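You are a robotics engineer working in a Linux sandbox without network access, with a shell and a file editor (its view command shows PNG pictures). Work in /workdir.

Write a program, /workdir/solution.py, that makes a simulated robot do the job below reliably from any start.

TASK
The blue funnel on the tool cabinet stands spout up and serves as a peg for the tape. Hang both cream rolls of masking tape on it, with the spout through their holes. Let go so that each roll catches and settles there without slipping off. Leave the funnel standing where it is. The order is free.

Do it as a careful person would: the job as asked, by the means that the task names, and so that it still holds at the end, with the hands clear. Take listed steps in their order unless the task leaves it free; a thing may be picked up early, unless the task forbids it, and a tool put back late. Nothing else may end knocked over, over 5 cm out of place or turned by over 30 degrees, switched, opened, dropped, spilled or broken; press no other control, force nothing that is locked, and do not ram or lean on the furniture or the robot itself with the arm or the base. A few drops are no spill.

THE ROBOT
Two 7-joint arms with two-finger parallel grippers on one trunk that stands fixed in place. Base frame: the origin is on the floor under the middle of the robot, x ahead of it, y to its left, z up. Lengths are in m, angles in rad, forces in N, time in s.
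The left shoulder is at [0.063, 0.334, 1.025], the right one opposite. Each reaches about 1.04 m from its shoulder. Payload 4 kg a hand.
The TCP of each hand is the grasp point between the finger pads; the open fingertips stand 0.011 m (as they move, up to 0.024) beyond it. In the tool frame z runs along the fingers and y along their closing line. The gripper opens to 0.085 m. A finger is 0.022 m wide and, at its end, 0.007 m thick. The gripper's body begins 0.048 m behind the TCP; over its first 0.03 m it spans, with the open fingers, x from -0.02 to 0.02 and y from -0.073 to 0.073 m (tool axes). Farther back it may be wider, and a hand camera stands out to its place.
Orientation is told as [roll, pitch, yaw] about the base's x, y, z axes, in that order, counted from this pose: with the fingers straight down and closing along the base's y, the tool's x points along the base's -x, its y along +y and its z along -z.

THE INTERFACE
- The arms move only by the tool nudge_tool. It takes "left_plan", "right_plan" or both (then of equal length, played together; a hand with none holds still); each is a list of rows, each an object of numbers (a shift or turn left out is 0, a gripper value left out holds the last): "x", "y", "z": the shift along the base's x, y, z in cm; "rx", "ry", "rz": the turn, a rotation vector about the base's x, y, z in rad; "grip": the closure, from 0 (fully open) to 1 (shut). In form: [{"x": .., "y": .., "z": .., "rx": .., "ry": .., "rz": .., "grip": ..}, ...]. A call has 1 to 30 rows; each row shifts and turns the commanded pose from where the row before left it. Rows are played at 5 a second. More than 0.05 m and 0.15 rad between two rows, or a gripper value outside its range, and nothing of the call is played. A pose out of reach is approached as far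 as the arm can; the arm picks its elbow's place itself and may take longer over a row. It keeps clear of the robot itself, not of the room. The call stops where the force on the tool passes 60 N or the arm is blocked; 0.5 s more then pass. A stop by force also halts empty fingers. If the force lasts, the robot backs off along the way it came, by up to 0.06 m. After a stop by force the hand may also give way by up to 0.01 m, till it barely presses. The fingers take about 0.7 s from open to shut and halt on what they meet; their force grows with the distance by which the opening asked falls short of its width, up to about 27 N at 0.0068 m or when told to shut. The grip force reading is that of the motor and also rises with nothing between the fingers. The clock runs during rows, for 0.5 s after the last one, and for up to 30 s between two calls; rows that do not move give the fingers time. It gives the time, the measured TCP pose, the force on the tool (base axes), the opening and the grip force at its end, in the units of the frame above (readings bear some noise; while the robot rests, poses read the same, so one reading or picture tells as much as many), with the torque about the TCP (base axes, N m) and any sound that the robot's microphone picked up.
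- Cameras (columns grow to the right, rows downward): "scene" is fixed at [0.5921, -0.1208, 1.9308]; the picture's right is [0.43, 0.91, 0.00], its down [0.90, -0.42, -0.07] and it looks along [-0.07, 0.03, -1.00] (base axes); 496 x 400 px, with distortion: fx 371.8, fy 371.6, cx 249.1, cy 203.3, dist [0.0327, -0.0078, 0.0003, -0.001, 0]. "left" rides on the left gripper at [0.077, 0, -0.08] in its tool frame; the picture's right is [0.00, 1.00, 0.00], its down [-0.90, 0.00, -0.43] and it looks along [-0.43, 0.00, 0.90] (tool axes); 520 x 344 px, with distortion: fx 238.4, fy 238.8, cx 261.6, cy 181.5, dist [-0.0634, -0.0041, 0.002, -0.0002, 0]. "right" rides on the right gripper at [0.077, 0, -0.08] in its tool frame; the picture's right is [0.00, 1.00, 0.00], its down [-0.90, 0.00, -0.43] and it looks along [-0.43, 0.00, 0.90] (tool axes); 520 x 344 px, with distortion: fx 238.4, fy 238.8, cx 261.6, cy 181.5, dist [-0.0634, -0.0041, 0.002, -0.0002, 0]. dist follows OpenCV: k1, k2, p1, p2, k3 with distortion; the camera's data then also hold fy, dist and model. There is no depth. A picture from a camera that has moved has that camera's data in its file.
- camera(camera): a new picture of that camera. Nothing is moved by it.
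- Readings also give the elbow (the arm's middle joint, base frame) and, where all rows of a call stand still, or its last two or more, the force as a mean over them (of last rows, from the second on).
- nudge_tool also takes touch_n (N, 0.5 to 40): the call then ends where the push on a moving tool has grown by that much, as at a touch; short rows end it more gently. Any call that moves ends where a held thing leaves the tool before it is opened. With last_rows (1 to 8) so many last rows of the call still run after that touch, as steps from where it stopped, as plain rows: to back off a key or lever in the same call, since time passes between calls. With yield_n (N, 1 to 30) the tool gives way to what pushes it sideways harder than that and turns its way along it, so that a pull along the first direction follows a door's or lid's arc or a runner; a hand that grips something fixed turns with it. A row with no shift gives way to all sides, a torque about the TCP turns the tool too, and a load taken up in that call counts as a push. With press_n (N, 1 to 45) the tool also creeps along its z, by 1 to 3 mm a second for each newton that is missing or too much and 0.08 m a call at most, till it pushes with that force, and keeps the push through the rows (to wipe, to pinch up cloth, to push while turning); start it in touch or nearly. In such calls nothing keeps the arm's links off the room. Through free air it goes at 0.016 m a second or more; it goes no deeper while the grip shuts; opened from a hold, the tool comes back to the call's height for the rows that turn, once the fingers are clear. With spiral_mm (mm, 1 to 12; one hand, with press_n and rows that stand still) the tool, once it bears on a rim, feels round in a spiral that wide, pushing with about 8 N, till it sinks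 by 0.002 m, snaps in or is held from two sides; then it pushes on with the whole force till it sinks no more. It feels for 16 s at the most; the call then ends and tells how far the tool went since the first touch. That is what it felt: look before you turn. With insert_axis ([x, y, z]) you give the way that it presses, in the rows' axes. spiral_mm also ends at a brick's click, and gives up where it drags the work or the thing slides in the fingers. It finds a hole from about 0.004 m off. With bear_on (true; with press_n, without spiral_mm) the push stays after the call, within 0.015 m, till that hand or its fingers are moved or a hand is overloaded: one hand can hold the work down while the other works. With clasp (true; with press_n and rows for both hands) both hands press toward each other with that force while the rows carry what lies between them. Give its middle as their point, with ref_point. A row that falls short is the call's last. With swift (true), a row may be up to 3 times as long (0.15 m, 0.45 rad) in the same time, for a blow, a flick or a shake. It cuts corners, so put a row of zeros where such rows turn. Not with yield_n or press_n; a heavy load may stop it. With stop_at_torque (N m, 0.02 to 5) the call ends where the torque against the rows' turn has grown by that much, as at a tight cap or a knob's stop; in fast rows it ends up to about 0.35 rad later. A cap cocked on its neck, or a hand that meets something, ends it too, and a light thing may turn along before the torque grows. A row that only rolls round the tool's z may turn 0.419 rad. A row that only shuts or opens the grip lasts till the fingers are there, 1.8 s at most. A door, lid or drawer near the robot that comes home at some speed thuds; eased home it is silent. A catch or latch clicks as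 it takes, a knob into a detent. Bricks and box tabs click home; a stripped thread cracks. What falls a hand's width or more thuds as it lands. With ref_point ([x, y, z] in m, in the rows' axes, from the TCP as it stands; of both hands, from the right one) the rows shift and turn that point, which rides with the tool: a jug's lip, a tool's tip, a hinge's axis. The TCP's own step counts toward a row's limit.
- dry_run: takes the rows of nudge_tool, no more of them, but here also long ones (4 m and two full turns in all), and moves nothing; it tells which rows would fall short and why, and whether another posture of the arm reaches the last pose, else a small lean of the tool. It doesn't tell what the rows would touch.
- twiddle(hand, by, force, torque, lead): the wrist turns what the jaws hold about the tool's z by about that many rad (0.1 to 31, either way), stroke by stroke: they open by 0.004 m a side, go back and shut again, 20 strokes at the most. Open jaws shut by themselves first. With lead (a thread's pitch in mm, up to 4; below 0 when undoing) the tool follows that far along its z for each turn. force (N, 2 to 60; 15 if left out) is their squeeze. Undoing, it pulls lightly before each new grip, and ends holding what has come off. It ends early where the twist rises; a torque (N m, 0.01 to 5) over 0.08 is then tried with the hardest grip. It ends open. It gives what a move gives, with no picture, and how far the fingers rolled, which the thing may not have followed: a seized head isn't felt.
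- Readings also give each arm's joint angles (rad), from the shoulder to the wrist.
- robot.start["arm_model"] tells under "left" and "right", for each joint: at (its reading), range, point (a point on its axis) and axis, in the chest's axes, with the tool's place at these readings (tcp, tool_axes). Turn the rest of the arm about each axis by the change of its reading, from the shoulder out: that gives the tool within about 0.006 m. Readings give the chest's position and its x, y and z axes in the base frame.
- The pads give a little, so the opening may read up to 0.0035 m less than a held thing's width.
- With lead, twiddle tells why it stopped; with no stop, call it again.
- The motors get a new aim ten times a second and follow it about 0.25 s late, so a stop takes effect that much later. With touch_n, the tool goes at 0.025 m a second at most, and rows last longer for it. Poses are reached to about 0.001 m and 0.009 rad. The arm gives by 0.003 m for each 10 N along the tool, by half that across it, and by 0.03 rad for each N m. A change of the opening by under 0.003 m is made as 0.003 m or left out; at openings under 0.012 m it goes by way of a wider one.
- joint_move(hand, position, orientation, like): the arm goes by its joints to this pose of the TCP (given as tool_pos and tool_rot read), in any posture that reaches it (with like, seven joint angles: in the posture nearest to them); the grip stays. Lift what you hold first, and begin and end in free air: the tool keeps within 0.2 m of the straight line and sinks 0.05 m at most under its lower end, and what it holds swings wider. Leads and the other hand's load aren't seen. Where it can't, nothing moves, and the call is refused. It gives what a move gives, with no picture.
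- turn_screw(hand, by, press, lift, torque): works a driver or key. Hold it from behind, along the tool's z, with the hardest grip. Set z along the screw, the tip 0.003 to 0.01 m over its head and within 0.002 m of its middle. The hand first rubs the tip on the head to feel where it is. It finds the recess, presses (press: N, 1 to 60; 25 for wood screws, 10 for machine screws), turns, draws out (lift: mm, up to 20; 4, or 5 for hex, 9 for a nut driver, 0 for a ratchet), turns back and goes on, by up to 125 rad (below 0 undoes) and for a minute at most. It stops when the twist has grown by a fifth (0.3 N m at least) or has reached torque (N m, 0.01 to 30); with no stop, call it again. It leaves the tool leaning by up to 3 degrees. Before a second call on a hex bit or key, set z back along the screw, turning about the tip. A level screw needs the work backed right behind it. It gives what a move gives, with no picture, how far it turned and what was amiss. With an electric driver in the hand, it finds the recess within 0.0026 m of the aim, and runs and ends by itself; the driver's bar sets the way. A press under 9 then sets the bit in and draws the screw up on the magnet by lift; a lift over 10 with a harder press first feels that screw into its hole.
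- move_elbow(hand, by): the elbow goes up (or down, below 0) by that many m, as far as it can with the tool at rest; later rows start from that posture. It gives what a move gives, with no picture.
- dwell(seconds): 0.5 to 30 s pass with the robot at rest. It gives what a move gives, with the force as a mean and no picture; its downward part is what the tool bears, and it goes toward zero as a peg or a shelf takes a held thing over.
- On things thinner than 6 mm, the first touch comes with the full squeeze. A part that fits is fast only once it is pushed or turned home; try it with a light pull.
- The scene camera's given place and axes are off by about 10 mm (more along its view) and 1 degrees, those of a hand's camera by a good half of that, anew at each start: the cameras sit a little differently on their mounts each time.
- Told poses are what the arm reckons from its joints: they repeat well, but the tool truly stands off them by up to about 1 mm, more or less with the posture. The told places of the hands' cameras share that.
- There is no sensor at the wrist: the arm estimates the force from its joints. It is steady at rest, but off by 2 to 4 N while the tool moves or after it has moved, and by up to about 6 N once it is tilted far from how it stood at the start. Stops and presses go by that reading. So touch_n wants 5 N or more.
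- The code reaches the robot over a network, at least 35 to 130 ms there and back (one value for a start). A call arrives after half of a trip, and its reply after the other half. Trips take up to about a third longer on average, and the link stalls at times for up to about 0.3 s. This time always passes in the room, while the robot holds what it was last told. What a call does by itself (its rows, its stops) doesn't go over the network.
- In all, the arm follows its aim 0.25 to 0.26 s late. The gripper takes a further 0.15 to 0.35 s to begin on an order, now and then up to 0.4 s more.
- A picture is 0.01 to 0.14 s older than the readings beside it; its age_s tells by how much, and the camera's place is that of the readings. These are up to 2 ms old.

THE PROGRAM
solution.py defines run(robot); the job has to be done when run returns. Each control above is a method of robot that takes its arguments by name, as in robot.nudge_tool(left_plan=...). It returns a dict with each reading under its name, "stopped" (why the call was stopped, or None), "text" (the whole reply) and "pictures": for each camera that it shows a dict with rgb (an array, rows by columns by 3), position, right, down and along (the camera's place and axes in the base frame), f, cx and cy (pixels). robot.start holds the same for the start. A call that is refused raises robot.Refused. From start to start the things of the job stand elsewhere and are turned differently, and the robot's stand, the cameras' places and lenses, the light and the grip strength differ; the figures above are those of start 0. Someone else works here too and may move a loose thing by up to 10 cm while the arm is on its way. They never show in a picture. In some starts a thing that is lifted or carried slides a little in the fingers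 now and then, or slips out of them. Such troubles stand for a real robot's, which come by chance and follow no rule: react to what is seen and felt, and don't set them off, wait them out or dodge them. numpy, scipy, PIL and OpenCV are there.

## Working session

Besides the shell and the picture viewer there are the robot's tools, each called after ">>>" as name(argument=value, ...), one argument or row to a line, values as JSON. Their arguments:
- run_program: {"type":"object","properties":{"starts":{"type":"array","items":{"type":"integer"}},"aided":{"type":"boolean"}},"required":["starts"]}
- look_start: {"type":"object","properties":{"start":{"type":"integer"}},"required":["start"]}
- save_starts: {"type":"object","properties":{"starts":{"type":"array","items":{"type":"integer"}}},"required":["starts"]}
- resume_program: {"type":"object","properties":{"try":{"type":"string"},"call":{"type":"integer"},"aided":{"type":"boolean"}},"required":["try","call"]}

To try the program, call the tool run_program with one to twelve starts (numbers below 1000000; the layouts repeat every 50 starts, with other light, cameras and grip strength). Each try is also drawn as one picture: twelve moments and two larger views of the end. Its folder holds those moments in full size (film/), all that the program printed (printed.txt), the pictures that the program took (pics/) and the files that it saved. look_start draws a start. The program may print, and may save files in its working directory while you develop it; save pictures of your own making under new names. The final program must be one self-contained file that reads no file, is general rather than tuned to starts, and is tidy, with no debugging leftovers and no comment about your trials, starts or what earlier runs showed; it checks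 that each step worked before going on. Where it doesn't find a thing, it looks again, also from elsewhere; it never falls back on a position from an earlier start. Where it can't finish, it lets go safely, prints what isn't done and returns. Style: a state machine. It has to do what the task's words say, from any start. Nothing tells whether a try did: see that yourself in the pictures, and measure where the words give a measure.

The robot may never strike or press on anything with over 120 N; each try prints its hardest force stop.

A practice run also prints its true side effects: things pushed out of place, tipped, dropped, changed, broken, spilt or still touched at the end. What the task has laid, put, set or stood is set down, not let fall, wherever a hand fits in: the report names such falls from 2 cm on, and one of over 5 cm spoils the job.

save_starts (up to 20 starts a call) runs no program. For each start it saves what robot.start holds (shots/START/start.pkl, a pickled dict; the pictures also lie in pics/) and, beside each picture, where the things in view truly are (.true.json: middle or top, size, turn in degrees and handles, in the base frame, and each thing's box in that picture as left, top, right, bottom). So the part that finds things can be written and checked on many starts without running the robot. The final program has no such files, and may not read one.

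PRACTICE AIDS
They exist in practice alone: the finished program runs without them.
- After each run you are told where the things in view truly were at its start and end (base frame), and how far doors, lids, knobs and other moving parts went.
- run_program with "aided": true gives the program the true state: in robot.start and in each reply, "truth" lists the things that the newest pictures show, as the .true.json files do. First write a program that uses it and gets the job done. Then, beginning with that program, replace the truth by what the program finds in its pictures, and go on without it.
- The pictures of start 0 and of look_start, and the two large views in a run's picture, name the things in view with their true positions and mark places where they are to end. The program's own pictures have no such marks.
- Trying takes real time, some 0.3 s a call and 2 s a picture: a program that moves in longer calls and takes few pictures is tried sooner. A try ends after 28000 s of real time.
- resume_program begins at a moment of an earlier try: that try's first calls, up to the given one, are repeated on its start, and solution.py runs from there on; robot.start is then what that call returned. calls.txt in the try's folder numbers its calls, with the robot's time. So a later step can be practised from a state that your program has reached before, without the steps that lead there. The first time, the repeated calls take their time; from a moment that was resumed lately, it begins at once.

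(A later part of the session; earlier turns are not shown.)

>>> run_program(
  starts=[0],
  aided=true,
)

```text
start 0: the program ran to its end; ended at 56 s after 58 calls; force stops 0; side effects: none; picture: runs/004_start0/film.png
truly, at the start (base frame, m): masking tape middle [0.594, -0.176, 0.972], turned 109.0 degrees; funnel middle [0.767, -0.15, 1.022], turned -149.0 degrees; masking tape middle [0.533, 0.036, 0.972], turned -68.0 degrees; top tool cabinet drawer middle [0.568, 0.0, 0.863], slid to 0.0 (shut 0.0, open 0.375)
truly, at the end (base frame, m): masking tape middle [0.549, -0.243, 0.972], turned 109.0 degrees; funnel middle [0.766, -0.149, 1.022], turned -150.0 degrees; masking tape middle [0.775, -0.144, 1.005], turned -90.0 degrees; top tool cabinet drawer middle [0.568, 0.0, 0.863], slid to 0.0 (shut 0.0, open 0.375); tape measure middle [0.829, -0.282, 0.993], turned -90.0 degrees
truly, parts that move: top tool cabinet drawer slides from 0 (shut) to 375 (open) mm: 0 at the start, 0 to 0 on the way, 0 at the end; second tool cabinet drawer slides from 0 (shut) to 375 (open) mm: 0 at the start, 0 to 0 on the way, 0 at the end; third tool cabinet drawer slides from 0 (shut) to 375 (open) mm: 0 at the start, 0 to 0 on the way, 0 at the end
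2], 0, [0.96, 0.985]), ('funn', [0.768, -0.153, 1.022], 0, [0.96, 1.085]), ('mask', [0.775, -0.144, 1.118], 1, [1.105, 1.131]), ('tape', [0.829, -0.282, 0.993], 1, [0.96, 1.027])]
lower 46.9 [0.7545, -0.1046, 1.0767] F [0.3, 0.7, -2.0] w 0.0192 26.2 q [0.567, 0.576, 0.421, 1.237, -0.325, 0.679, 0.147] None []
    1lower [('mask', [0.549, -0.243, 0.972], 0, [0.96, 0.985]), ('funn', [0.768, -0.153, 1.022], 0, [0.96, 1.085]), ('mask', [0.773, -0.147, 1.056], 0, [1.043, 1.069]), ('tape', [0.829, -0.282, 0.993], 1, [0.96, 1.027])]
lower 49.1 [0.7553, -0.1025, 1.0534] F [0.2, -1.3, -1.0] w 0.0192 27.3 q [0.564, 0.593, 0.405, 1.281, -0.333, 0.616, 0.157] None []
    1lower0.006 [('mask', [0.549, -0.243, 0.972], 0, [0.96, 0.985]), ('funn', [0.768, -0.153, 1.022], 0, [0.96, 1.085]), ('mask', [0.774, -0.145, 1.032], 0, [1.019, 1.045]), ('tape', [0.829, -0.282, 0.993], 1, [0.96, 1.027])]
grip 50.3 [0.7555, -0.1026, 1.0535] F [-0.3, -0.9, 0.1] w 0.0285 0.0 q [0.564, 0.595, 0.405, 1.281, -0.333, 0.616, 0.157] None []
    1rel [('mask', [0.549, -0.243, 0.972], 0, [0.96, 0.985]), ('funn', [0.766, -0.149, 1.022], 0, [0.96, 1.085]), ('mask', [0.775, -0.144, 1.005], 0, [0.992, 1.018]), ('tape', [0.829, -0.282, 0.993], 1, [0.96, 1.027])]
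up 52.3 [0.7556, -0.1035, 1.0875] F [-0.3, 0.7, -1.0] w 0.0285 0.0 q [0.564, 0.574, 0.421, 1.206, -0.312, 0.71, 0.134] None []
    1up [('mask', [0.549, -0.243, 0.972], 0, [0.96, 0.985]), ('funn', [0.766, -0.149, 1.022], 0, [0.96, 1.085]), ('mask', [0.775, -0.144, 1.005], 0, [0.992, 1.018]), ('tape', [0.829, -0.282, 0.993], 1, [0.96, 1.027])]
up2 53.7 [0.7549, -0.1034, 1.1535] F [0.9, -0.2, -1.1] w 0.0285 0.0 q [0.539, 0.555, 0.424, 1.021, -0.297, 0.909, 0.108] None []
    1up2 [('mask', [0.549, -0.243, 0.972], 0, [0.96, 0.985]), ('funn', [0.766, -0.149, 1.022], 0, [0.96, 1.085]), ('mask', [0.775, -0.144, 1.005], 0, [0.992, 1.018]), ('tape', [0.829, -0.282, 0.993], 1, [0.96, 1.027])]
end 55.7 [0.5507, -0.0997, 1.1993] F [-1.6, -0.5, -1.0] w 0.0851 0.1 q [1.637, 0.075, 0.976, 1.695, 0.689, 0.771, -1.038] None []
    end [('mask', [0.549, -0.243, 0.972], 0, [0.96, 0.985]), ('funn', [0.766, -0.149, 1.022], 0, [0.96, 1.085]), ('mask', [0.775, -0.144, 1.005], 0, [0.992, 1.018]), ('tape', [0.829, -0.282, 0.993], 1, [0.96, 1.027])]
    end_s [('mask', [0.549, -0.243, 0.972], 0, [0.96, 0.985]), ('funn', [0.766, -0.149, 1.022], 0, [0.96, 1.085]), ('mask', [0.775, -0.144, 1.005], 0, [0.992, 1.018]), ('tape', [0.829, -0.282, 0.993], 1, [0.96, 1.027])]
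```

```bash
cd /workdir; head -50 runs/004_start0/printed.txt | cut -c1-260; cat > mont.py <<'EOF'
import sys,pickle,cv2,numpy as np
P=pickle.load(open(sys.argv[1]+'/pics.pkl','rb'))
names=sys.argv[2:] or list(P)
ims=[]
for n in names:
    im=cv2.resize(P[n]['rgb'][:,:,::-1].copy(),(520,344)); cv2.putText(im,n,(5,20),0,0.7,(0,255,255),2); ims.append(im)
while len(ims)%3: ims.append(ims[0]*0)
cv2.imwrite('m.png',np.vstack([np.hstack(ims[i:i+3]) for i in range(0,len(ims),3)]))
EOF
python3 mont.py runs/004_start0 0over 0hover 1over 1hover 1down 1grip 1lift 1carry 1lower 1rel 1up2 end
```

```text
park 2.7 [0.2799, 0.4201, 1.2501] F [3.8, -0.7, -0.6] w 0.0851 0.1 q [1.04, -0.339, 0.866, 1.337, 0.279, 2.012, 3.061] None []
park 3.7 [0.3604, -0.25, 1.2498] F [0.3, 1.6, -0.9] w 0.0851 0.0 q [0.698, 0.033, 0.475, 1.169, -0.019, 1.944, 2.913] None []
turn 7.4 [0.36, -0.2502, 1.2496] F [0.3, 0.6, 0.0] w 0.0851 0.0 q [0.693, 0.03, 0.463, 1.173, -0.014, 1.939, -0.239] None []
over 9.4 [0.5715, -0.1347, 1.1552] F [-0.7, -0.5, 0.4] w 0.0451 0.0 q [0.827, 0.093, 0.475, 1.649, 0.009, 0.719, -0.08] None []
    0over [('mask', [0.594, -0.176, 0.972], 0, [0.96, 0.985]), ('funn', [0.767, -0.15, 1.022], 0, [0.96, 1.085]), ('mask', [0.533, 0.036, 0.972], 0, [0.96, 0.985]), ('tape', [0.829, -0.282, 0.993], 1, [0.96, 1.027])]
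hover 11.0 [0.5726, -0.1352, 1.0335] F [-1.6, 0.0, -0.4] w 0.0451 0.0 q [0.744, 0.201, 0.408, 1.95, -0.089, 0.302, -0.007] None []
    0hover [('mask', [0.561, -0.225, 0.973], 0, [0.96, 0.985]), ('funn', [0.767, -0.15, 1.022], 0, [0.96, 1.085]), ('mask', [0.533, 0.036, 0.972], 0, [0.96, 0.985]), ('tape', [0.829, -0.282, 0.993], 1, [0.96, 1.027])]
down 13.6 [0.5732, -0.1348, 0.9951] F [-1.4, -1.7, -0.4] w 0.0451 0.1 q [0.691, 0.262, 0.353, 2.012, -0.131, 0.183, 0.028] None []
    0down [('mask', [0.549, -0.243, 0.972], 0, [0.96, 0.985]), ('funn', [0.767, -0.15, 1.022], 0, [0.96, 1.085]), ('mask', [0.533, 0.036, 0.972], 0, [0.96, 0.985]), ('tape', [0.829, -0.282, 0.993], 1, [0.96, 1.027])]
grip 15.5 [0.573, -0.135, 0.9948] F [-0.6, -0.8, 0.4] w 0.0 21.9 q [0.677, 0.262, 0.339, 2.007, -0.138, 0.194, 0.037] None []
    0grip [('mask', [0.549, -0.243, 0.972], 0, [0.96, 0.985]), ('funn', [0.767, -0.15, 1.022], 0, [0.96, 1.085]), ('mask', [0.533, 0.036, 0.972], 0, [0.96, 0.985]), ('tape', [0.829, -0.282, 0.993], 1, [0.96, 1.027])]
lift 16.8 [0.5723, -0.135, 1.0242] F [-1.1, -0.4, 0.4] w 0.0 22.1 q [0.726, 0.216, 0.391, 1.957, -0.094, 0.291, -0.002] None []
    0lift [('mask', [0.549, -0.243, 0.972], 0, [0.96, 0.985]), ('funn', [0.767, -0.15, 1.022], 0, [0.96, 1.085]), ('mask', [0.533, 0.036, 0.972], 0, [0.96, 0.985]), ('tape', [0.829, -0.282, 0.993], 1, [0.96, 1.027])]
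lift2 18.3 [0.5727, -0.1354, 1.1393] F [-0.8, 0.1, -0.7] w 0.0 22.1 q [0.787, 0.094, 0.429, 1.705, 0.03, 0.648, -0.11] None []
    0lift2 [('mask', [0.549, -0.243, 0.972], 0, [0.96, 0.985]), ('funn', [0.767, -0.15, 1.022], 0, [0.96, 1.085]), ('mask', [0.533, 0.036, 0.972], 0, [0.96, 0.985]), ('tape', [0.829, -0.282, 0.993], 1, [0.96, 1.027])]
carry 20.3 [0.7556, -0.1026, 1.138] F [-0.5, 0.4, 0.1] w 0.0 21.3 q [0.546, 0.56, 0.421, 1.059, -0.286, 0.869, 0.106] None []
    0carry [('mask', [0.549, -0.243, 0.972], 0, [0.96, 0.985]), ('funn', [0.767, -0.15, 1.022], 0, [0.96, 1.085]), ('mask', [0.533, 0.036, 0.972], 0, [0.96, 0.985]), ('tape', [0.829, -0.282, 0.993], 1, [0.96, 1.027])]
    0carry_s [('mask', [0.549, -0.243, 0.972], 0, [0.96, 0.985]), ('funn', [0.767, -0.15, 1.022], 0, [0.96, 1.085]), ('mask', [0.533, 0.036, 0.972], 0, [0.96, 0.985]), ('tape', [0.829, -0.282, 0.993], 1, [0.96, 1.027])]
lower 22.8 [0.7549, -0.1034, 1.0528] F [-0.1, -0.9, 0.9] w 0.0 21.6 q [0.546, 0.59, 0.377, 1.286, -0.307, 0.609, 0.141] None []
    0lower [('mask', [0.549, -0.243, 0.972], 0, [0.96, 0.985]), ('funn', [0.767, -0.15, 1.022], 0, [0.96, 1.085]), ('mask', [0.533, 0.036, 0.972], 0, [0.96, 0.985]), ('tape', [0.829, -0.282, 0.993], 1, [0.96, 1.027])]
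lower 24.8 [0.755, -0.1033, 1.0347] F [-1.2, -0.1, 0.3] w 0.0 21.8 q [0.541, 0.604, 0.361, 1.321, -0.316, 0.56, 0.152] None []
    0lower0.012 [('mask', [0.549, -0.243, 0.972], 0, [0.96, 0.985]), ('funn', [0.767, -0.15, 1.022], 0, [0.96, 1.085]), ('mask', [0.533, 0.036, 0.972], 0, [0.96, 0.985]), ('tape', [0.829, -0.282, 0.993], 1, [0.96, 1.027])]
lower 25.8 [0.7551, -0.1033, 1.03] F [-0.2, -0.7, -0.4] w 0.0 22.0 q [0.531, 0.606, 0.347, 1.33, -0.321, 0.546, 0.169] None []
    0lower0.009 [('mask', [0.549, -0.243, 0.972], 0, [0.96, 0.985]), ('funn', [0.767, -0.15, 1.022], 0, [0.96, 1.085]), ('mask', [0.533, 0.036, 0.972], 0, [0.96, 0.985]), ('tape', [0.829, -0.282, 0.993], 1, [0.96, 1.027])]
grip 27.2 [0.755, -0.1033, 1.0315] F [-0.4, -0.6, -0.2] w 0.0281 0.1 q [0.531, 0.604, 0.349, 1.328, -0.319, 0.55, 0.168] None []
    0rel [('mask', [0.549, -0.243, 0.972], 0, [0.96, 0.985]), ('funn', [0.768, -0.153, 1.022], 0, [0.96, 1.085]), ('mask', [0.533, 0.036, 0.972], 0, [0.96, 0.985]), ('tape', [0.829, -0.282, 0.993], 1, [0.96, 1.027])]
up 29.4 [0.755, -0.1034, 1.0622] F [-0.5, -0.6, 0.5] w 0.0281 0.1 q [0.545, 0.583, 0.375, 1.264, -0.297, 0.635, 0.133] None []
    0up [('mask', [0.549, -0.243, 0.972], 0, [0.96, 0.985]), ('funn', [0.768, -0.153, 1.022], 0, [0.96, 1.085]), ('mask', [0.533, 0.036, 0.972], 0, [0.96, 0.985]), ('tape', [0.829, -0.282, 0.993], 1, [0.96, 1.027])]
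up2 30.8 [0.7545, -0.1039, 1.1534] F [-0.6, -0.2, 0.0] w 0.0281 0.1 q [0.552, 0.555, 0.435, 1.021, -0.283, 0.909, 0.093] None []
    0up2 [('mask', [0.549, -0.243, 0.972], 0, [0.96, 0.985]), ('funn', [0.768, -0.153, 1.022], 0, [0.96, 1.085]), ('mask', [0.533, 0.036, 0.972], 0, [0.96, 0.985]), ('tape', [0.829, -0.282, 0.993], 1, [0.96, 1.027])]
over 33.0 [0.4983, 0.0678, 1.1547] F [-0.1, 0.9, 0.4] w 0.0448 0.1 q [1.007, 0.192, 0.295, 1.534, -0.014, 0.719, -0.059] None []
    1over [('mask', [0.549, -0.243, 0.972], 0, [0.96, 0.985]), ('funn', [0.768, -0.153, 1.022], 0, [0.96, 1.085]), ('mask', [0.533, 0.036, 0.972], 0, [0.96, 0.985])]
hover 34.4 [0.4984, 0.0654, 1.0337] F [-0.8, 1.5, 0.0] w 0.0448 0.0 q [0.976, 0.29, 0.278, 1.815, -0.11, 0.351, 0.019] None []
    1hover [('mask', [0.549, -0.243, 0.972], 0, [0.96, 0.985]), ('funn', [0.768, -0.153, 1.022], 0, [0.96, 1.085]), ('mask', [0.533, 0.036, 0.972], 0, [0.96, 0.985])]
down 37.0 [0.4972, 0.0663, 0.9933] F [-0.1, 0.2, 1.4] w 0.0448 0.0 q [0.962, 0.344, 0.251, 1.888, -0.126, 0.222, 0.028] None []
    1down [('mask', [0.549, -0.243, 0.972], 0, [0.96, 0.985]), ('funn', [0.768, -0.153, 1.022], 0, [0.96, 1.085]), ('mask', [0.533, 0.036, 0.972], 0, [0.96, 0.985])]
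grip 39.0 [0.4967, 0.0671, 0.9937] F [-0.2, 0.8, 0.9] w 0.0192 27.0 q [0.96, 0.344, 0.25, 1.887, -0.126, 0.223, 0.026] None []
    1grip [('mask', [0.549, -0.243, 0.972], 0, [0.96, 0.985]), ('funn', [0.768, -0.153, 1.022], 0, [0.96, 1.085]), ('mask', [0.531, 0.036, 0.973], 0, [0.96, 0.986])]
lift 40.4 [0.4978, 0.0657, 1.0243] F [-0.2, 1.0, -0.9] w 0.0192 27.0 q [0.981, 0.3, 0.278, 1.834, -0.103, 0.319, 0.01] None []
    1lift [('mask', [0.549, -0.243, 0.972], 0, [0.96, 0.985]), ('funn', [0.768, -0.153, 1.022], 0, [0.96, 1.085]), ('mask', [0.532, 0.035, 1.003], 0, [0.99, 1.016])]
lift2 41.8 [0.4975, 0.066, 1.1393] F [0.8, 0.2, -1.7] w 0.0192 26.7 q [1.026, 0.197, 0.319, 1.578, -0.024, 0.674, -0.063] None []
    1lift2 [('mask', [0.549, -0.243, 0.972], 0, [0.96, 0.985]), ('funn', [0.768, -0.153, 1.022], 0, [0.96, 1.085]), ('mask', [0.532, 0.036, 1.119], 0, [1.106, 1.132])]
carry 44.7 [0.7558, -0.102, 1.1386] F [-0.5, -0.5, -1.2] w 0.0192 27.3 q [0.546, 0.559, 0.417, 1.063, -0.284, 0.862, 0.108] None []
    1carry [('mask', [0.549, -0.243, 0.972], 0, [0.96, 0.985]), ('funn', [0.768, -0.153, 1.022], 0, [0.96, 1.085]), ('mask', [0.775, -0.144, 1.118], 0, [1.105, 1.131]), ('tape', [0.829, -0.282, 0.993], 1, [0.96, 1.027])]
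    1carry_s [('mask', [0.549, -0.243, 0.972], 0, [0.96, 0.985]), ('funn', [0.768, -0.153, 1.022], 0, [0.96, 1.085]), ('mask', [0.775, -0.144, 1.118], 1, [1.105, 1.131]), ('tape', [0.829, -0.282, 0.993], 1, [0.96, 1.027])]
lower 46.9 [0.7545, -0.1046, 1.0767] F [0.3, 0.7, -2.0] w 0.0192 26.2 q [0.567, 0.576, 0.421, 1.237, -0.325, 0.679, 0.147] None []
    1lower [('mask', [0.549, -0.243, 0.972], 0, [0.96, 0.985]), ('funn', [0.768, -0.153, 1.022], 0, [0.96, 1.085]), ('mask', [0.773, -0.147, 1.056], 0, [1.043, 1.069]), ('tape', [0.829, -0.282, 0.993], 1, [0.96, 1.027])]
lower 49.1 [0.7553, -0.1025, 1.0534] F [0.2, -1.3, -1.0] w 0.0192 27.3 q [0.564, 0.593, 0.405, 1.281, -0.333, 0.616, 0.157] None []
    1lower0.006 [('mask', [0.549, -0.243, 0.972], 0, [0.96, 0.985]), ('funn', [0.768, -0.153, 1.022], 0, [0.96, 1.085]), ('mask', [0.774, -0.145, 1.032], 0, [1.019, 1.045]), ('tape', [0.829, -0.282, 0.993], 1, [0.96, 1.027])]
grip 50.3 [0.7555, -0.1026, 1.0535] F [-0.3, -0.9, 0.1] w 0.0285 0.0 q [0.564, 0.595, 0.405, 1.281, -0.333, 0.616, 0.157] None []
```

View /workdir/m.png

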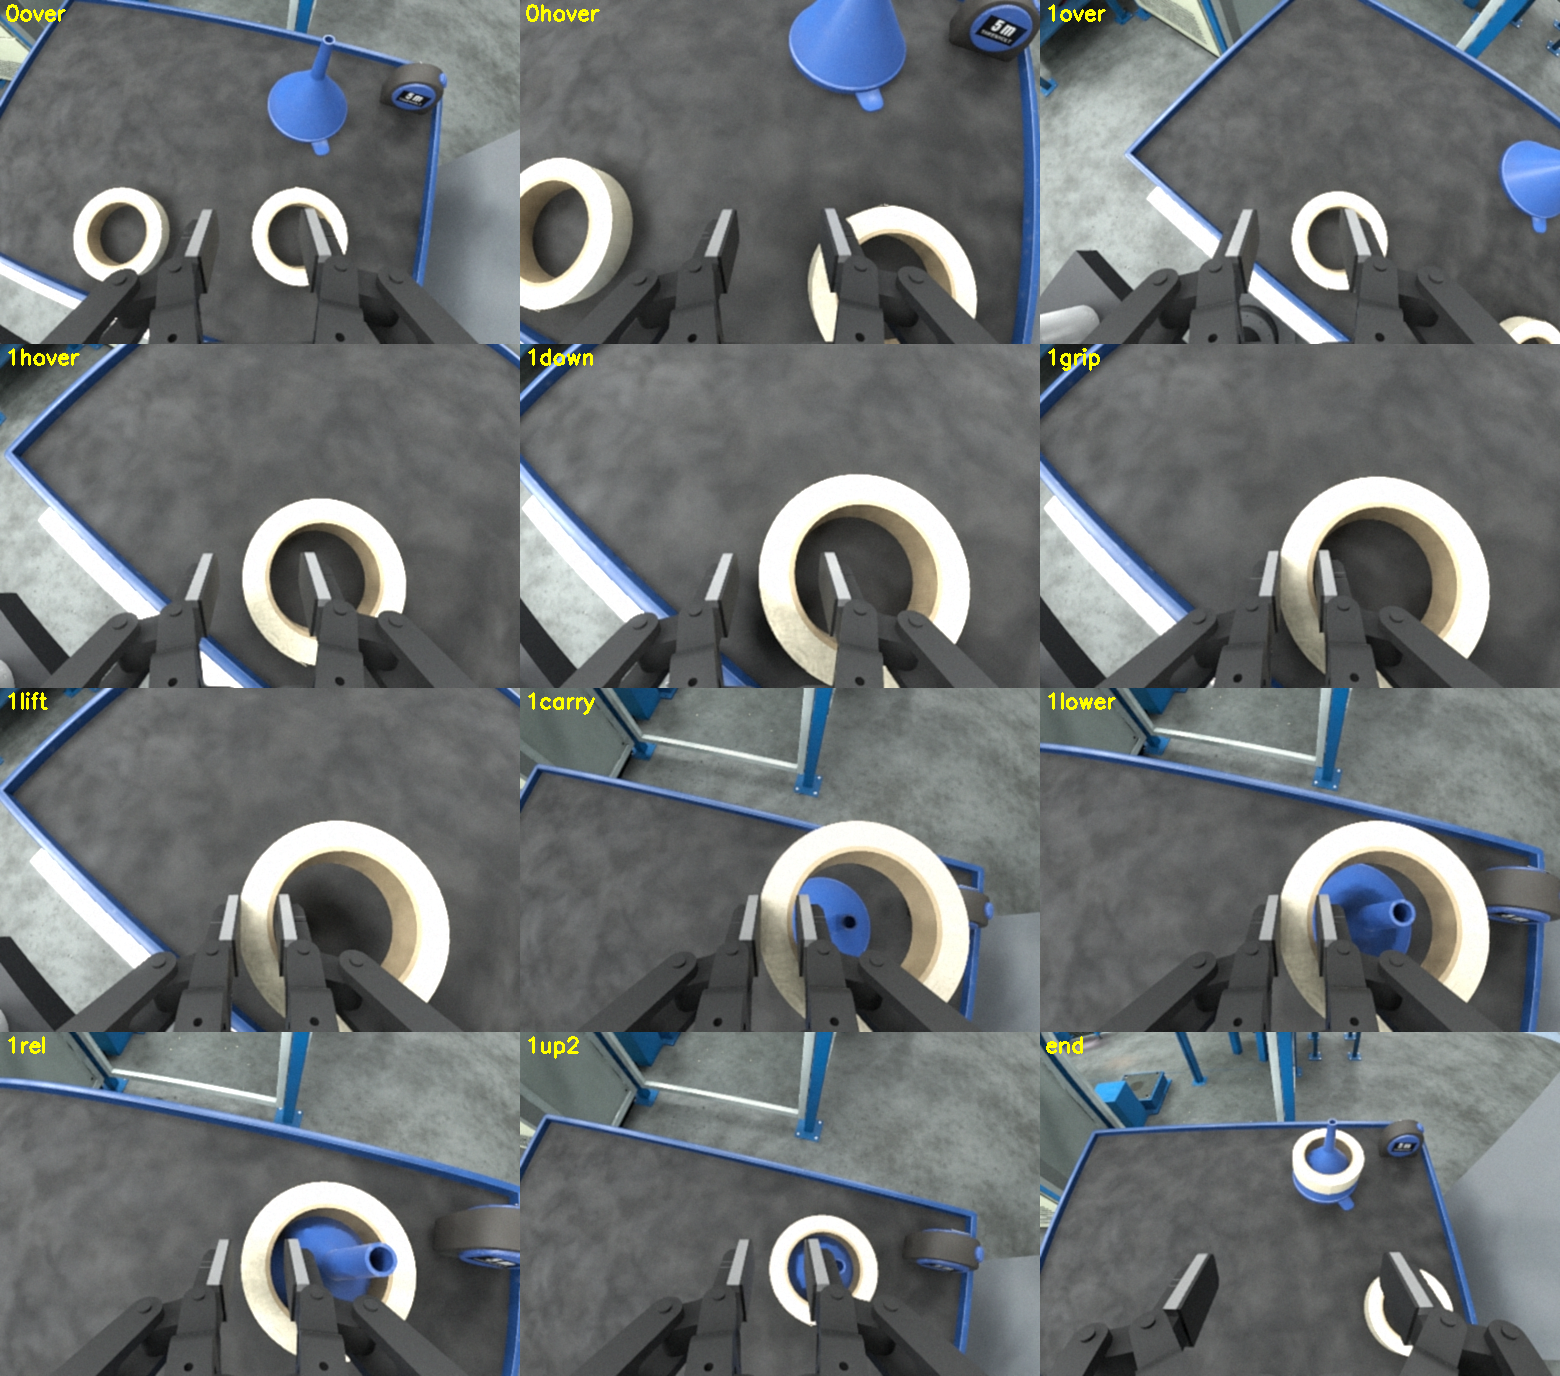

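```bash
cd /workdir; mkdir -p dev; cat > dev/p1_head.py <<'EOF'
"""Hang both rolls of masking tape on the spout of the upturned funnel.

A roll is wider than the gripper, so it is pinched by its wall, one finger in the hole. The hand
leans back along the wall, which keeps its body off the spout and its camera above the roll.
"""
from dataclasses import dataclass

import cv2
import numpy as np
from scipy.ndimage import map_coordinates, maximum_filter
from scipy.spatial.transform import Rotation

UP = np.array([0.0, 0.0, 1.0])

# Sizes of the things (m).
ROLLS = 2
ROLL_OUTER, ROLL_CORE, ROLL_HOLE, ROLL_WIDTH = 0.056, 0.041, 0.038, 0.025
FUNNEL_BASE, FUNNEL_NECK, SPOUT_RADIUS, SPOUT_BORE = 0.0575, 0.009, 0.007, 0.0048
CONE_HEIGHT, FUNNEL_HEIGHT = 0.070, 0.125
SEAT = 0.032                 # height above the mat at which the cone fills a roll's hole
CABINET_HEIGHT = 0.96        # nominal; the fingers feel for the mat before they grip
RIM_HEIGHT, CLUTTER_HEIGHT = 0.016, 0.07

EOF
cat > dev/p2_vision.py <<'EOF'

# ---------------------------------------------------------------------------------- geometry

def unit(v):
    return v / np.linalg.norm(v, axis=-1, keepdims=True)


def angle_between(a, b):
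    return float(np.arccos(np.clip(unit(a) @ unit(b), -1.0, 1.0)))


def swing(a, b):
    """The smallest rotation that takes direction a to direction b."""
    axis = np.cross(a, b)
    size = np.linalg.norm(axis)
    return Rotation.from_rotvec(axis * angle_between(a, b) / max(size, 1e-9)).as_matrix()


def spokes(count):
    """Level unit vectors, evenly spread round a circle."""
    angles = np.linspace(0.0, 2 * np.pi, count, endpoint=False)
    return np.stack([np.cos(angles), np.sin(angles), np.zeros(count)], axis=1)


def level_distance(a, b):
    return float(np.linalg.norm((a - b)[:2]))


@dataclass
class Roll:
    centre: np.ndarray
    normal: np.ndarray
    support: float = 0.0     # share of its outline that the picture confirms

    @property
    def lean(self):
        return angle_between(self.normal, UP)

    @property
    def half_height(self):
        return ROLL_WIDTH / 2 * np.cos(self.lean) + ROLL_OUTER * np.sin(self.lean)


# ------------------------------------------------------------------------------------ vision

RED, BLUE, BLUENESS = range(3)
PLAN_STEP = 0.003
PLAN_X, PLAN_Y = np.arange(0.28, 1.08, PLAN_STEP), np.arange(-0.56, 0.56, PLAN_STEP)


class View:
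    """A picture with its camera. rise corrects the camera's told height."""

    def __init__(self, picture, rise=0.0):
        self.origin = np.asarray(picture["position"], float) + rise * UP
        self.axes = np.array([picture[k] for k in ("right", "down", "along")], float)
        self.focal = np.array([picture["f"], picture.get("fy", picture["f"])], float)
        self.middle = np.array([picture["cx"], picture["cy"]], float)
        self.dist = np.asarray(picture.get("dist", np.zeros(5)), float)
        rgb = cv2.GaussianBlur(np.asarray(picture["rgb"], np.float32), (0, 0), 0.7)
        red, blue = rgb[..., 0], rgb[..., 2]
        self.layers = [np.log(red + 25), np.log(blue + 25), 2 * (blue - red) / (blue + 25)]

    def project(self, points):
        """Pixels of base-frame points; those far outside the lens's field land off the picture."""
        local = (points - self.origin) @ self.axes.T
        depth = np.maximum(local[..., 2], 1e-3)
        x, y = local[..., 0] / depth, local[..., 1] / depth
        r2 = np.minimum(x * x + y * y, 3.0)
        k1, k2, p1, p2, k3 = self.dist
        gain = 1 + r2 * (k1 + r2 * (k2 + r2 * k3))
        u = x * gain + 2 * p1 * x * y + p2 * (r2 + 2 * x * x)
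        v = y * gain + 2 * p2 * x * y + p1 * (r2 + 2 * y * y)
        return np.stack([u, v], axis=-1) * self.focal + self.middle

    def sample(self, layer, pixels):
        """The layer's values at these pixels, NaN off the picture."""
        return map_coordinates(self.layers[layer], [pixels[..., 1], pixels[..., 0]], order=1, cval=np.nan)

    def plan(self, layer, height):
        """The layer as seen from straight above, on the level plane at this height."""
        x, y = np.meshgrid(PLAN_X, PLAN_Y, indexing="ij")
        return self.sample(layer, self.project(np.stack([x, y, np.full_like(x, height)], axis=-1)))

    def pixel_size(self, point):
        return float((point - self.origin) @ self.axes[2] / self.focal[0])


def plan_point(row, column, height):
    return np.stack([PLAN_X[0] + row * PLAN_STEP, PLAN_Y[0] + column * PLAN_STEP,
                     np.full(np.shape(row), height)], axis=-1)


def circle_edge(centre, radial, normal, radius, falls, layer, seen):
    """Edge samples on a circle: points, tangents, the way in which the layer falls, the layer."""
    radial = radial[seen]
    return centre + radius * radial, np.cross(normal, radial), falls * radial, np.full(len(radial), layer)


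def roll_outline(view, centre, normal):
    """The edges of a roll that face the camera."""
    radial = spokes(72) @ swing(UP, normal).T
    top, bottom = centre + normal * ROLL_WIDTH / 2, centre - normal * ROLL_WIDTH / 2
    toward = radial @ (view.origin - top)
    low_rim = bottom + ROLL_HOLE * radial
    sight = view.origin - low_rim
    through = low_rim + sight * (ROLL_WIDTH / (sight @ normal))[:, None]
    inner_wall = np.linalg.norm(through - top, axis=1) < ROLL_HOLE
    core_resolved = np.full(len(radial), view.pixel_size(centre) < 0.0017)
    return [circle_edge(top, radial, normal, ROLL_OUTER, 1, RED, toward <= ROLL_OUTER),
            circle_edge(bottom, radial, normal, ROLL_OUTER, 1, RED, toward > ROLL_OUTER),
            circle_edge(top, radial, normal, ROLL_HOLE, -1, RED, toward >= ROLL_HOLE),
            circle_edge(bottom, radial, normal, ROLL_HOLE, -1, RED, inner_wall),
            circle_edge(top, radial, normal, ROLL_CORE, -1, BLUE, core_resolved)]


def funnel_outline(view, foot, _normal):
    """The edges of the upright funnel: its base and the flanks of its cone and spout."""
    offset = view.origin - foot
    away, bearing = max(np.hypot(*offset[:2]), 1e-6), np.arctan2(offset[1], offset[0])
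    slope = (FUNNEL_BASE - FUNNEL_NECK) / CONE_HEIGHT
    radial = spokes(72)
    edges = [circle_edge(foot + 0.002 * UP, radial, UP, FUNNEL_BASE, 1, BLUENESS,
                         radial @ offset > FUNNEL_BASE - slope * offset[2])]
    for radius, taper, heights in ((FUNNEL_BASE + 0.001, slope, np.linspace(0.01, 0.064, 10)),
                                   (SPOUT_RADIUS, 0.0, np.linspace(0.08, 0.12, 6))):
        grazing = (radius - taper * offset[2]) / away
        if abs(grazing) < 0.9:
            for angle in bearing + np.arccos(grazing) * np.array([-1, 1]):
                out, ones = np.array([np.cos(angle), np.sin(angle), 0.0]), np.ones((len(heights), 1))
                points = foot + np.outer(radius - taper * heights, out) + np.outer(heights, UP)
                edges.append((points, ones * (UP - taper * out), ones * (out + taper * UP),
                              np.full(len(heights), BLUENESS)))
    return edges


def find_edges(view, pixels, normals, layers, reach):
    """How far along each normal the nearest clear fall of its layer lies (px), NaN without one."""
    steps = np.arange(-reach - 1.5, reach + 1.6, 0.5)
    lines = pixels[:, None] + steps[None, :, None] * normals[:, None]
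    profile = np.empty(lines.shape[:2])
    for layer in np.unique(layers):
        profile[layers == layer] = view.sample(layer, lines[layers == layer])
    fall = np.nan_to_num(profile[:, :-4] - profile[:, 4:])
    before, here, after = fall[:, :-2], fall[:, 1:-1], fall[:, 2:]
    least = np.where(layers == BLUE, 0.05, 0.12)[:, None]
    peak = (here > least) & (here >= before) & (here > after)
    merit = peak * np.sqrt(np.abs(here)) * np.exp(-0.5 * (steps[3:-3] / (0.7 * reach)) ** 2)
    rows, best = np.arange(len(pixels)), merit.argmax(axis=1)
    a, b, c = before[rows, best], here[rows, best], after[rows, best]
    shift = steps[3:-3][best] + 0.25 * (a - c) / np.minimum(a - 2 * b + c, -1e-6)
    return np.where(peak[rows, best], shift, np.nan)


def fit_outline(view, outline, centre, normal, leeway, reach=0.012):
    """Slides an outline onto the picture's edges and returns centre, normal and support.

    leeway is how far x, y, z (m) and the leans about x and y (rad) may be off at the outset.
    """
    leeway = np.append(leeway, 0.3)      # the last unknown: how far blur moves all edges (px)
    state, support = np.zeros(6), 0.0
    widest = reach / view.pixel_size(centre)
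    for span in np.maximum(widest * np.array([1, 1, 0.7, 0.5, 0.35, 0.25, 0, 0]), 2.5):
        now_centre = centre + state[:3]
        now_normal = Rotation.from_rotvec([state[3], state[4], 0]).apply(normal)
        points, tangents, falls, layers = map(np.concatenate, zip(*outline(view, now_centre, now_normal)))
        pixels = view.project(points)
        normals = unit((view.project(points + 1e-4 * tangents) - pixels)[:, ::-1] * [1, -1] + 1e-12)
        normals *= np.sign(np.sum(normals * (view.project(points + 1e-4 * falls) - pixels), axis=1))[:, None]
        miss = find_edges(view, pixels, normals, layers, np.ceil(span)) - state[5]
        found = np.isfinite(miss)
        support = float(np.mean(np.abs(np.where(found, miss, np.inf)) < 1.2))
        if found.sum() < 12:
            break
        motions = list(np.eye(3)) + [np.cross(axis, points - now_centre) for axis in np.eye(3)[:2]]
        slopes = [np.sum((view.project(points + 1e-4 * m) - pixels) * normals, axis=1) / 1e-4 for m in motions]
        jacobian = np.stack(slopes + [np.ones(len(points))], axis=1)[found]
        miss, step = miss[found], np.zeros(6)
        for _ in range(4):
            weight = 1 / (1 + ((miss - jacobian @ step) / (0.3 * span)) ** 2) ** 2
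            step = np.linalg.solve(jacobian.T @ (jacobian * weight[:, None]) + np.diag(leeway ** -2.0),
                                   jacobian.T @ (weight * miss) - state / leeway ** 2)
        state += step
    return centre + state[:3], Rotation.from_rotvec([state[3], state[4], 0]).apply(normal), support


def fit_roll(view, guess, reach=0.012):
    """The roll's pose near the guess. From afar only its place on the level plane can be told."""
    close = view.pixel_size(guess.centre) < 0.0017
    leeway = [0.02, 0.02, 0.02, 0.2, 0.2] if close else [0.02, 0.02, 1e-4, 1e-4, 1e-4]
    return Roll(*fit_outline(view, roll_outline, guess.centre, guess.normal, leeway, reach))


def ring_spots(view, height):
    """Places on a level plane with a light ring of a roll's size round a dark hole, best first."""
    plan = view.plan(RED, height)
    margin = int(0.08 / PLAN_STEP)
    padded = np.pad(plan, margin, constant_values=np.nan)

    def shifted(offset):
        i, j = margin + np.round(offset[:2] / PLAN_STEP).astype(int)
        return padded[i:i + plan.shape[0], j:j + plan.shape[1]]

    contrast = [shifted(0.048 * s) - np.maximum(shifted(0.018 * s), shifted(0.076 * s)) for s in spokes(20)]
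    score = np.clip(np.nan_to_num(contrast) / 0.45, 0, 1).mean(axis=0).astype(np.float32)
    score = cv2.GaussianBlur(score, (0, 0), 1.5)
    rows, columns = np.nonzero((score > 0.35) & (score == maximum_filter(score, 15)))
    order = np.argsort(-score[rows, columns])[:4]
    return plan_point(rows[order], columns[order], height)


def find_rolls(view, levels):
    """The rolls that lie with their undersides near these heights."""
    fits = [fit_roll(view, Roll(spot - ROLL_WIDTH / 2 * UP, UP))
            for level in levels for spot in ring_spots(view, level + ROLL_WIDTH)]
    rolls = []
    for roll in sorted(fits, key=lambda r: -r.support):
        if roll.support > 0.4 and all(level_distance(roll.centre, r.centre) > 0.05 for r in rolls):
            rolls.append(roll)
    return rolls


def blue_share(view, points):
    return float(np.mean(view.sample(BLUENESS, view.project(points)) > 0.6))


def find_funnel(view, mat):
    """The middle of the bare funnel's base, or None."""
    blue = (view.plan(BLUENESS, mat) > 0.6).astype(np.uint8)
    depth = cv2.distanceTransform(cv2.morphologyEx(blue, cv2.MORPH_CLOSE, np.ones((5, 5))), cv2.DIST_L2, 5)
    rows, columns = np.nonzero((depth * PLAN_STEP > 0.03) & (depth == maximum_filter(depth, 25)))
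    best, best_support = None, 0.45
    for spot in plan_point(rows, columns, mat)[np.argsort(-depth[rows, columns])[:6]]:
        foot, _, support = fit_outline(view, funnel_outline, spot, UP, [0.03, 0.03, 1e-4, 1e-4, 1e-4], 0.025)
        if support > best_support:
            best, best_support = foot, support
    return best
EOF
cat > dev/t1.py <<'EOF'
import sys,json,pickle,time
exec(open('dev/p1_head.py').read()+open('dev/p2_vision.py').read())
def axis(f):
    a=np.radians(f['yaw']); return np.array(f['centre'])-0.01*np.array([np.cos(a),np.sin(a),0])
np.set_printoptions(precision=1,suppress=True)
for i in range(30):
    s=pickle.load(open(f'shots/{i}/start.pkl','rb')); T=json.load(open(f'shots/{i}/pics/000_scene.true.json'))['things']
    rings=[np.array(t['centre']) for t in T if t['name']=='masking tape']; f=axis([t for t in T if t['name']=='funnel'][0])
    for c in ['scene','left','right']:
        t0=time.time(); v=View(s['pictures'][c]); rs=find_rolls(v,[0.96]); fu=find_funnel(v,0.96)
        print(i,c,'%.2fs'%(time.time()-t0),[(str(1000*min((r.centre-x for x in rings),key=np.linalg.norm)),round(r.support,2),round(np.degrees(r.lean),1)) for r in rs], None if fu is None else 1000*(fu-f)[:2])
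EOF
python3 dev/t1.py
```

```text
0 scene 0.20s [('[-6.5 -5.6  0.5]', 1.0, np.float64(0.0)), ('[-7.8 -2.8  0.5]', 0.91, np.float64(0.0))] [-3.4 -4.3]
0 left 0.13s [('[-0.1  6.6  0.5]', 0.75, np.float64(0.0)), ('[ 1.8  4.6 -1.8]', 0.74, np.float64(0.3))] None
0 right 0.11s [('[-12.6  -1.3   0.5]', 0.76, np.float64(0.0)), ('[-11.4  -8.5   0. ]', 0.59, np.float64(1.8))] [-20.4  -0.5]
1 scene 0.13s [('[-19.8  16.7   0.5]', 0.99, np.float64(0.0)), ('[-19.8  14.3   0.5]', 0.96, np.float64(0.0))] [-20.8  14.9]
1 left 0.13s [('[ -0.3 -13.3   0.5]', 0.74, np.float64(0.0)), ('[ 6.4 -7.   0.5]', 0.73, np.float64(0.0))] [ 7.5 -8.7]
1 right 0.10s [('[-0.6  7.3  0.5]', 0.96, np.float64(0.0)), ('[-0.6 10.5  0.5]', 0.48, np.float64(0.0))] None
2 scene 0.16s [('[ 0.3 -2.9  0.5]', 0.98, np.float64(0.0)), ('[ 0.5 -4.   0.5]', 0.94, np.float64(0.0))] [-0.6 -2.9]
2 left 0.13s [('[ 13.1 -20.    0.5]', 0.67, np.float64(0.0)), ('[ 5.1 -9.4  8.2]', 0.6, np.float64(0.7))] None
2 right 0.12s [('[ 5.9 -6.7  0.5]', 0.75, np.float64(0.0)), ('[ 7.8 -5.6  0.5]', 0.52, np.float64(0.0))] [ 2.7 -5.7]
3 scene 0.12s [('[-0.  -9.9  0.5]', 0.99, np.float64(0.0)), ('[ 6.4 -6.4  0.5]', 0.91, np.float64(0.0))] [ 5.2 -8.4]
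3 left 0.10s [('[ 2.7 -6.9  0.5]', 1.0, np.float64(0.0)), ('[  0.5 -12.4   0.5]', 0.4, np.float64(0.0))] [-0.7 -7.3]
3 right 0.13s [('[6.8 1.4 0.5]', 0.93, np.float64(0.0))] None
4 scene 0.13s [('[-32.   -3.9   0.5]', 1.0, np.float64(0.0)), ('[-33.2  -3.3   0.5]', 0.95, np.float64(0.0))] [-33.9  -3.3]
4 left 0.11s [('[-5.9 -5.7  0.5]', 0.97, np.float64(0.0)), ('[-2.3 -5.9 -3.2]', 0.81, np.float64(0.3))] [-7.9 -4.3]
4 right 0.09s [('[ 3.  -3.4 -1.2]', 0.75, np.float64(0.4)), ('[-0.7 -3.2 -1.1]', 0.64, np.float64(0.4))] None
5 scene 0.13s [('[-9.7 -4.1  0.5]', 1.0, np.float64(0.0)), ('[-13.3  -2.7   0.5]', 0.93, np.float64(0.0))] [-12.2  -4.2]
5 left 0.10s [('[1.5 8.  0.5]', 0.98, np.float64(0.0)), ('[ 7.2  9.  -5.3]', 0.92, np.float64(0.6))] [4.2 8.5]
5 right 0.09s [('[ -0.1  -5.2 -12.3]', 0.98, np.float64(0.9))] [ -9.6 -18.5]
6 scene 0.15s [('[-7.3 -9.3  0.5]', 1.0, np.float64(0.0)), ('[-8.4 -4.2  0.5]', 0.97, np.float64(0.0))] [-4.9 -6.2]
6 left 0.12s [('[11.3  5.5  0.5]', 0.48, np.float64(0.0)), ('[ 11.5 -11.5   0.5]', 0.47, np.float64(0.0))] None
6 right 0.13s [('[ 6.3  5.1 -9. ]', 0.88, np.float64(0.6)), ('[ 3.4 -1.3 -5.3]', 0.74, np.float64(0.6))] [-5.5 -0.7]
7 scene 0.13s [('[-1.4 12.8  0.5]', 0.99, np.float64(0.0)), ('[ 0.5 18.5  0.5]', 0.93, np.float64(0.0))] [ 4.7 14.5]
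7 left 0.13s [('[ 6.4 -7.8  0.5]', 0.98, np.float64(0.0)), ('[ 4.2 -7.8  0.5]', 0.44, np.float64(0.0))] [ 3.  -9.1]
7 right 0.10s [('[ 8.8 -5.9  0.5]', 0.99, np.float64(0.0)), ('[ 6.7 -4.7  0.5]', 0.99, np.float64(0.0))] None
8 scene 0.13s [('[-30.8  -2.4   0.5]', 1.0, np.float64(0.0)), ('[-34.6  -2.7   0.5]', 1.0, np.float64(0.0))] [-36.3   2.4]
8 left 0.11s [('[11.8  7.5  0.5]', 0.92, np.float64(0.0)), ('[14.1  6.   0.5]', 0.71, np.float64(0.0))] [12.6 12.6]
8 right 0.10s [('[-3.5 12.3  0.5]', 0.84, np.float64(0.0)), ('[0.1 5.3 0.5]', 0.76, np.float64(0.0))] None
9 scene 0.15s [('[ 4.7 -1.7  0.5]', 1.0, np.float64(0.0)), ('[ 4.8 -7.2  0.5]', 0.98, np.float64(0.0))] [ 2.2 -4.5]
9 left 0.12s [('[ 1.2  5.2 -7.3]', 1.0, np.float64(0.8)), ('[ 1.2  2.4 -8.6]', 0.73, np.float64(0.5))] [-9.9  7.3]
9 right 0.11s [('[-0.5 10.2 -6.7]', 0.7, np.float64(1.5)), ('[-2.7  2.9  2.4]', 0.64, np.float64(0.1))] None
10 scene 0.10s [('[-10.    0.7   0.5]', 1.0, np.float64(0.0)), ('[-12.    1.6   0.5]', 1.0, np.float64(0.0))] [-12.7   4.4]
10 left 0.10s [('[-14.   -3.6   0.5]', 0.81, np.float64(0.0)), ('[-9.5 -0.6  0.5]', 0.54, np.float64(0.0))] [-24.4  -7.9]
10 right 0.07s [('[ 5.3 -2.9  0.5]', 0.55, np.float64(0.0))] None
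11 scene 0.17s [('[-5.1 -4.6  0.5]', 0.86, np.float64(0.0)), ('[ -7.4 -12.5  24.8]', 0.65, np.float64(8.9))] [ -5.2 -10.7]
11 left 0.10s [('[2.1 4.6 0.5]', 1.0, np.float64(0.0)), ('[4.1 7.  0.5]', 0.51, np.float64(0.0))] None
11 right 0.11s [('[-7.4 -0.8  0.5]', 0.57, np.float64(0.0))] [-11.8  -0.3]
12 scene 0.14s [('[-6.2 -0.5  0.5]', 1.0, np.float64(0.0)), ('[-4.4 -4.   0.5]', 0.98, np.float64(0.0))] [-6.7 -5.2]
12 left 0.13s [('[-5.8  0.3  0.5]', 0.81, np.float64(0.0)), ('[-0.7  3.7 -4.9]', 0.73, np.float64(0.8))] [-10.4  -0.3]
12 right 0.11s [('[5.4 3.4 0.5]', 0.93, np.float64(0.0)), ('[6.  1.5 0.5]', 0.91, np.float64(0.0))] None
13 scene 0.10s [('[ -0.2 -21.9   0.5]', 0.99, np.float64(0.0)), ('[  1.3 -17.3   0.5]', 0.96, np.float64(0.0))] [  3.7 -22. ]
13 left 0.10s [('[-13.1  11.8   0.5]', 0.77, np.float64(0.0)), ('[-7.8  5.5 -0.4]', 0.65, np.float64(0.9))] [-11.6   7.8]
13 right 0.10s [('[ 6.1 -4.   0.5]', 0.99, np.float64(0.0)), ('[ 7.2 -3.5 -1.8]', 0.75, np.float64(0.6))] None
14 scene 0.13s [('[0.8 0.7 0.5]', 1.0, np.float64(0.0)), ('[-0.1 -4.3 -5. ]', 0.67, np.float64(1.8))] [-0.7 -1.4]
14 left 0.11s [('[-4.9 -0.1 -3.3]', 0.97, np.float64(0.4))] [-9.7  2.6]
14 right 0.13s [('[1.9 0.1 0.5]', 0.99, np.float64(0.0)), ('[ 0.2 -0.3  0.5]', 0.85, np.float64(0.0))] None
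15 scene 0.11s [('[22.   4.1  0.5]', 0.89, np.float64(0.0)), ('[20.1  0.4  0.5]', 0.78, np.float64(0.0))] [19.7 -5.5]
15 left 0.12s [('[-1.7  2.6  0.5]', 0.99, np.float64(0.0))] [-1.1  6.6]
15 right 0.12s [('[-0.8 -2.4  0.5]', 0.96, np.float64(0.0)), ('[ 0.6 -2.5  0.5]', 0.67, np.float64(0.0))] [-2.4 -1.6]
16 scene 0.11s [('[ -6.5 -13.    0.5]', 1.0, np.float64(0.0)), ('[-3.6 -8.8  0.5]', 0.87, np.float64(0.0))] [ -2.8 -11.5]
16 left 0.11s [('[-0.7  8.   0.5]', 0.99, np.float64(0.0)), ('[ 2.8  8.4 -7.7]', 0.78, np.float64(0.8))] [-6.4 11.3]
16 right 0.14s [('[-1.4 -6.6  0.5]', 0.95, np.float64(0.0)), ('[-4.2 -7.1  0.4]', 0.75, np.float64(0.6))] [-4.7 -6.4]
17 scene 0.12s [('[-11.8 -24.1   0.5]', 1.0, np.float64(0.0)), ('[-12.2 -20.    0.5]', 1.0, np.float64(0.0))] [-10.7 -19.3]
17 left 0.12s [('[6.4 2.6 0.5]', 0.77, np.float64(0.0)), ('[-7.5  2.9  8.1]', 0.68, np.float64(0.6))] [2.9 0.3]
17 right 0.11s [('[-3.3 -0.1  2. ]', 0.66, np.float64(0.2))] [-6.8  1.3]
18 scene 0.12s [('[ 7.  -5.   0.5]', 1.0, np.float64(0.0)), ('[ 7.7 -7.2  0.5]', 0.89, np.float64(0.0))] [ 7.4 -6. ]
18 left 0.16s [('[-10.2  -3.5   0.5]', 0.99, np.float64(0.0)), ('[-4.9  2.3  0.5]', 0.99, np.float64(0.0))] [-9.4  0.9]
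18 right 0.15s [] None
19 scene 0.17s [('[ 0.9 -8.1  0.5]', 1.0, np.float64(0.0)), ('[ 1.2 -6.5  0.5]', 0.91, np.float64(0.0))] [-3.8 -6.2]
19 left 0.10s [('[-5.3 -9.2  0.8]', 0.79, np.float64(1.1))] [-3.9 -8.7]
19 right 0.12s [('[ 6.3 -5.2  0.5]', 0.82, np.float64(0.0)), ('[10.4  1.2 -5.3]', 0.82, np.float64(2.1))] None
20 scene 0.14s [('[  8.9 -17.5   0.5]', 1.0, np.float64(0.0)), ('[  9.5 -18.4   0.5]', 0.99, np.float64(0.0))] [  8.5 -18.2]
20 left 0.17s [('[-5.  -8.7  0.5]', 1.0, np.float64(0.0)), ('[-3.2 -8.2  0.5]', 0.71, np.float64(0.0))] [-11.3  -7.2]
20 right 0.12s [('[-9.5 -4.4  0.5]', 1.0, np.float64(0.0)), ('[-10.9 -10.1   0.5]', 0.6, np.float64(0.0))] [-15.7  -9.8]
21 scene 0.11s [('[20.1 -7.1  0.5]', 0.99, np.float64(0.0)), ('[23.3  0.7  0.5]', 0.91, np.float64(0.0))] [22.8 -3. ]
21 left 0.09s [('[-7.4 -3.3  0.5]', 0.94, np.float64(0.0)), ('[-6.8  3.8  0.5]', 0.81, np.float64(0.0))] [-12.   1.]
21 right 0.08s [('[-5.5  2.8  0.5]', 0.99, np.float64(0.0)), ('[-8.1 -0.7  0.5]', 0.93, np.float64(0.0))] None
22 scene 0.12s [('[ 6.6 -5.1  0.5]', 0.95, np.float64(0.0)), ('[ 17.8 -10.7   0.5]', 0.87, np.float64(0.0))] [15.7  2.1]
22 left 0.15s [('[-4.2 -7.8  7. ]', 0.73, np.float64(0.5)), ('[  3.4 -20.8   0.5]', 0.59, np.float64(0.0))] [ 1.9 -8.4]
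22 right 0.14s [('[-0.   2.9  0.5]', 0.99, np.float64(0.0)), ('[0.5 2.9 0.4]', 0.77, np.float64(0.5))] [-2.9  3.2]
23 scene 0.14s [('[-18.1   6.2   0.5]', 0.96, np.float64(0.0)), ('[-17.    7.3   0.5]', 0.93, np.float64(0.0))] [-14.1   5.5]
23 left 0.10s [('[11.3 -1.4  0.5]', 0.63, np.float64(0.0)), ('[11.1  0.8  0.5]', 0.55, np.float64(0.0))] [15.2  4.1]
23 right 0.15s [('[ -2.8 -14.8   0.5]', 0.71, np.float64(0.0)), ('[ -5.  -13.5   0.5]', 0.54, np.float64(0.0))] None
24 scene 0.16s [('[12.  -3.1  0.5]', 0.99, np.float64(0.0)), ('[10.5 -0.5  0.5]', 0.99, np.float64(0.0))] [10.2 -3.1]
24 left 0.13s [('[-4.2  5.2  3.6]', 0.78, np.float64(0.2)), ('[-1.4  2.1  1.5]', 0.75, np.float64(0.5))] None
24 right 0.13s [('[-0.6  0.5 -1. ]', 0.71, np.float64(0.3)), ('[-5.  -3.9  3.8]', 0.52, np.float64(1.0))] [-3.3  0.7]
25 scene 0.14s [('[ 3.3 -1.2  0.5]', 0.99, np.float64(0.0)), ('[ 6.8 -2.8  0.5]', 0.98, np.float64(0.0))] [ 2.7 -6.2]
25 left 0.16s [('[-0.2  4.5  6.3]', 0.79, np.float64(0.6)), ('[3.3 0.5 0.5]', 0.5, np.float64(0.0))] [5.9 5.3]
25 right 0.11s [('[ 3.5 -5.7  3.7]', 0.7, np.float64(0.6)), ('[ 2.  -5.8  3.5]', 0.66, np.float64(0.5))] None
26 scene 0.13s [('[ 0.9 -2.7  0.5]', 0.99, np.float64(0.0)), ('[-4.4  5.9  0.5]', 0.88, np.float64(0.0))] [-0.4  2.9]
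26 left 0.09s [('[ 3.8 -7.   6.4]', 0.96, np.float64(0.5)), ('[12.1 -0.8  0.5]', 0.59, np.float64(0.0))] None
26 right 0.14s [('[ 1.1  4.4 -5.5]', 0.99, np.float64(0.9)), ('[-5.5  2.3  0.5]', 0.97, np.float64(0.0))] [-6.1  3.2]
27 scene 0.13s [('[ 15.3 -12.7   0.5]', 1.0, np.float64(0.0)), ('[ 18.1 -16.    0.5]', 0.99, np.float64(0.0))] [ 21.1 -13. ]
27 left 0.13s [('[-5.  -2.2  5.8]', 0.68, np.float64(0.6)), ('[-5.3 -1.5  7.1]', 0.53, np.float64(0.7))] [-1.1 -2.7]
27 right 0.11s [('[0.1 1.8 1.4]', 0.88, np.float64(0.7)), ('[-2.4  1.   1.6]', 0.64, np.float64(0.4))] [-0.2  0.3]
28 scene 0.11s [('[-13.5  19.6   0.5]', 0.99, np.float64(0.0)), ('[-11.4  20.9   0.5]', 0.96, np.float64(0.0))] [-13.8  19.2]
28 left 0.10s [('[ 2.8 -9.   2.2]', 0.95, np.float64(1.1))] [-1.5 -6.3]
28 right 0.10s [('[-2.2 -3.4  0.5]', 1.0, np.float64(0.0)), ('[-3.1 -2.8  1. ]', 0.77, np.float64(0.2))] None
29 scene 0.13s [('[-16.3 -23.5   0.5]', 1.0, np.float64(0.0)), ('[-10.8 -18.    0.5]', 0.94, np.float64(0.0))] [ -9.8 -20.1]
29 left 0.13s [('[-10.9  -5.2   0.5]', 0.99, np.float64(0.0))] [-18.3  -6.4]
29 right 0.10s [] None
```

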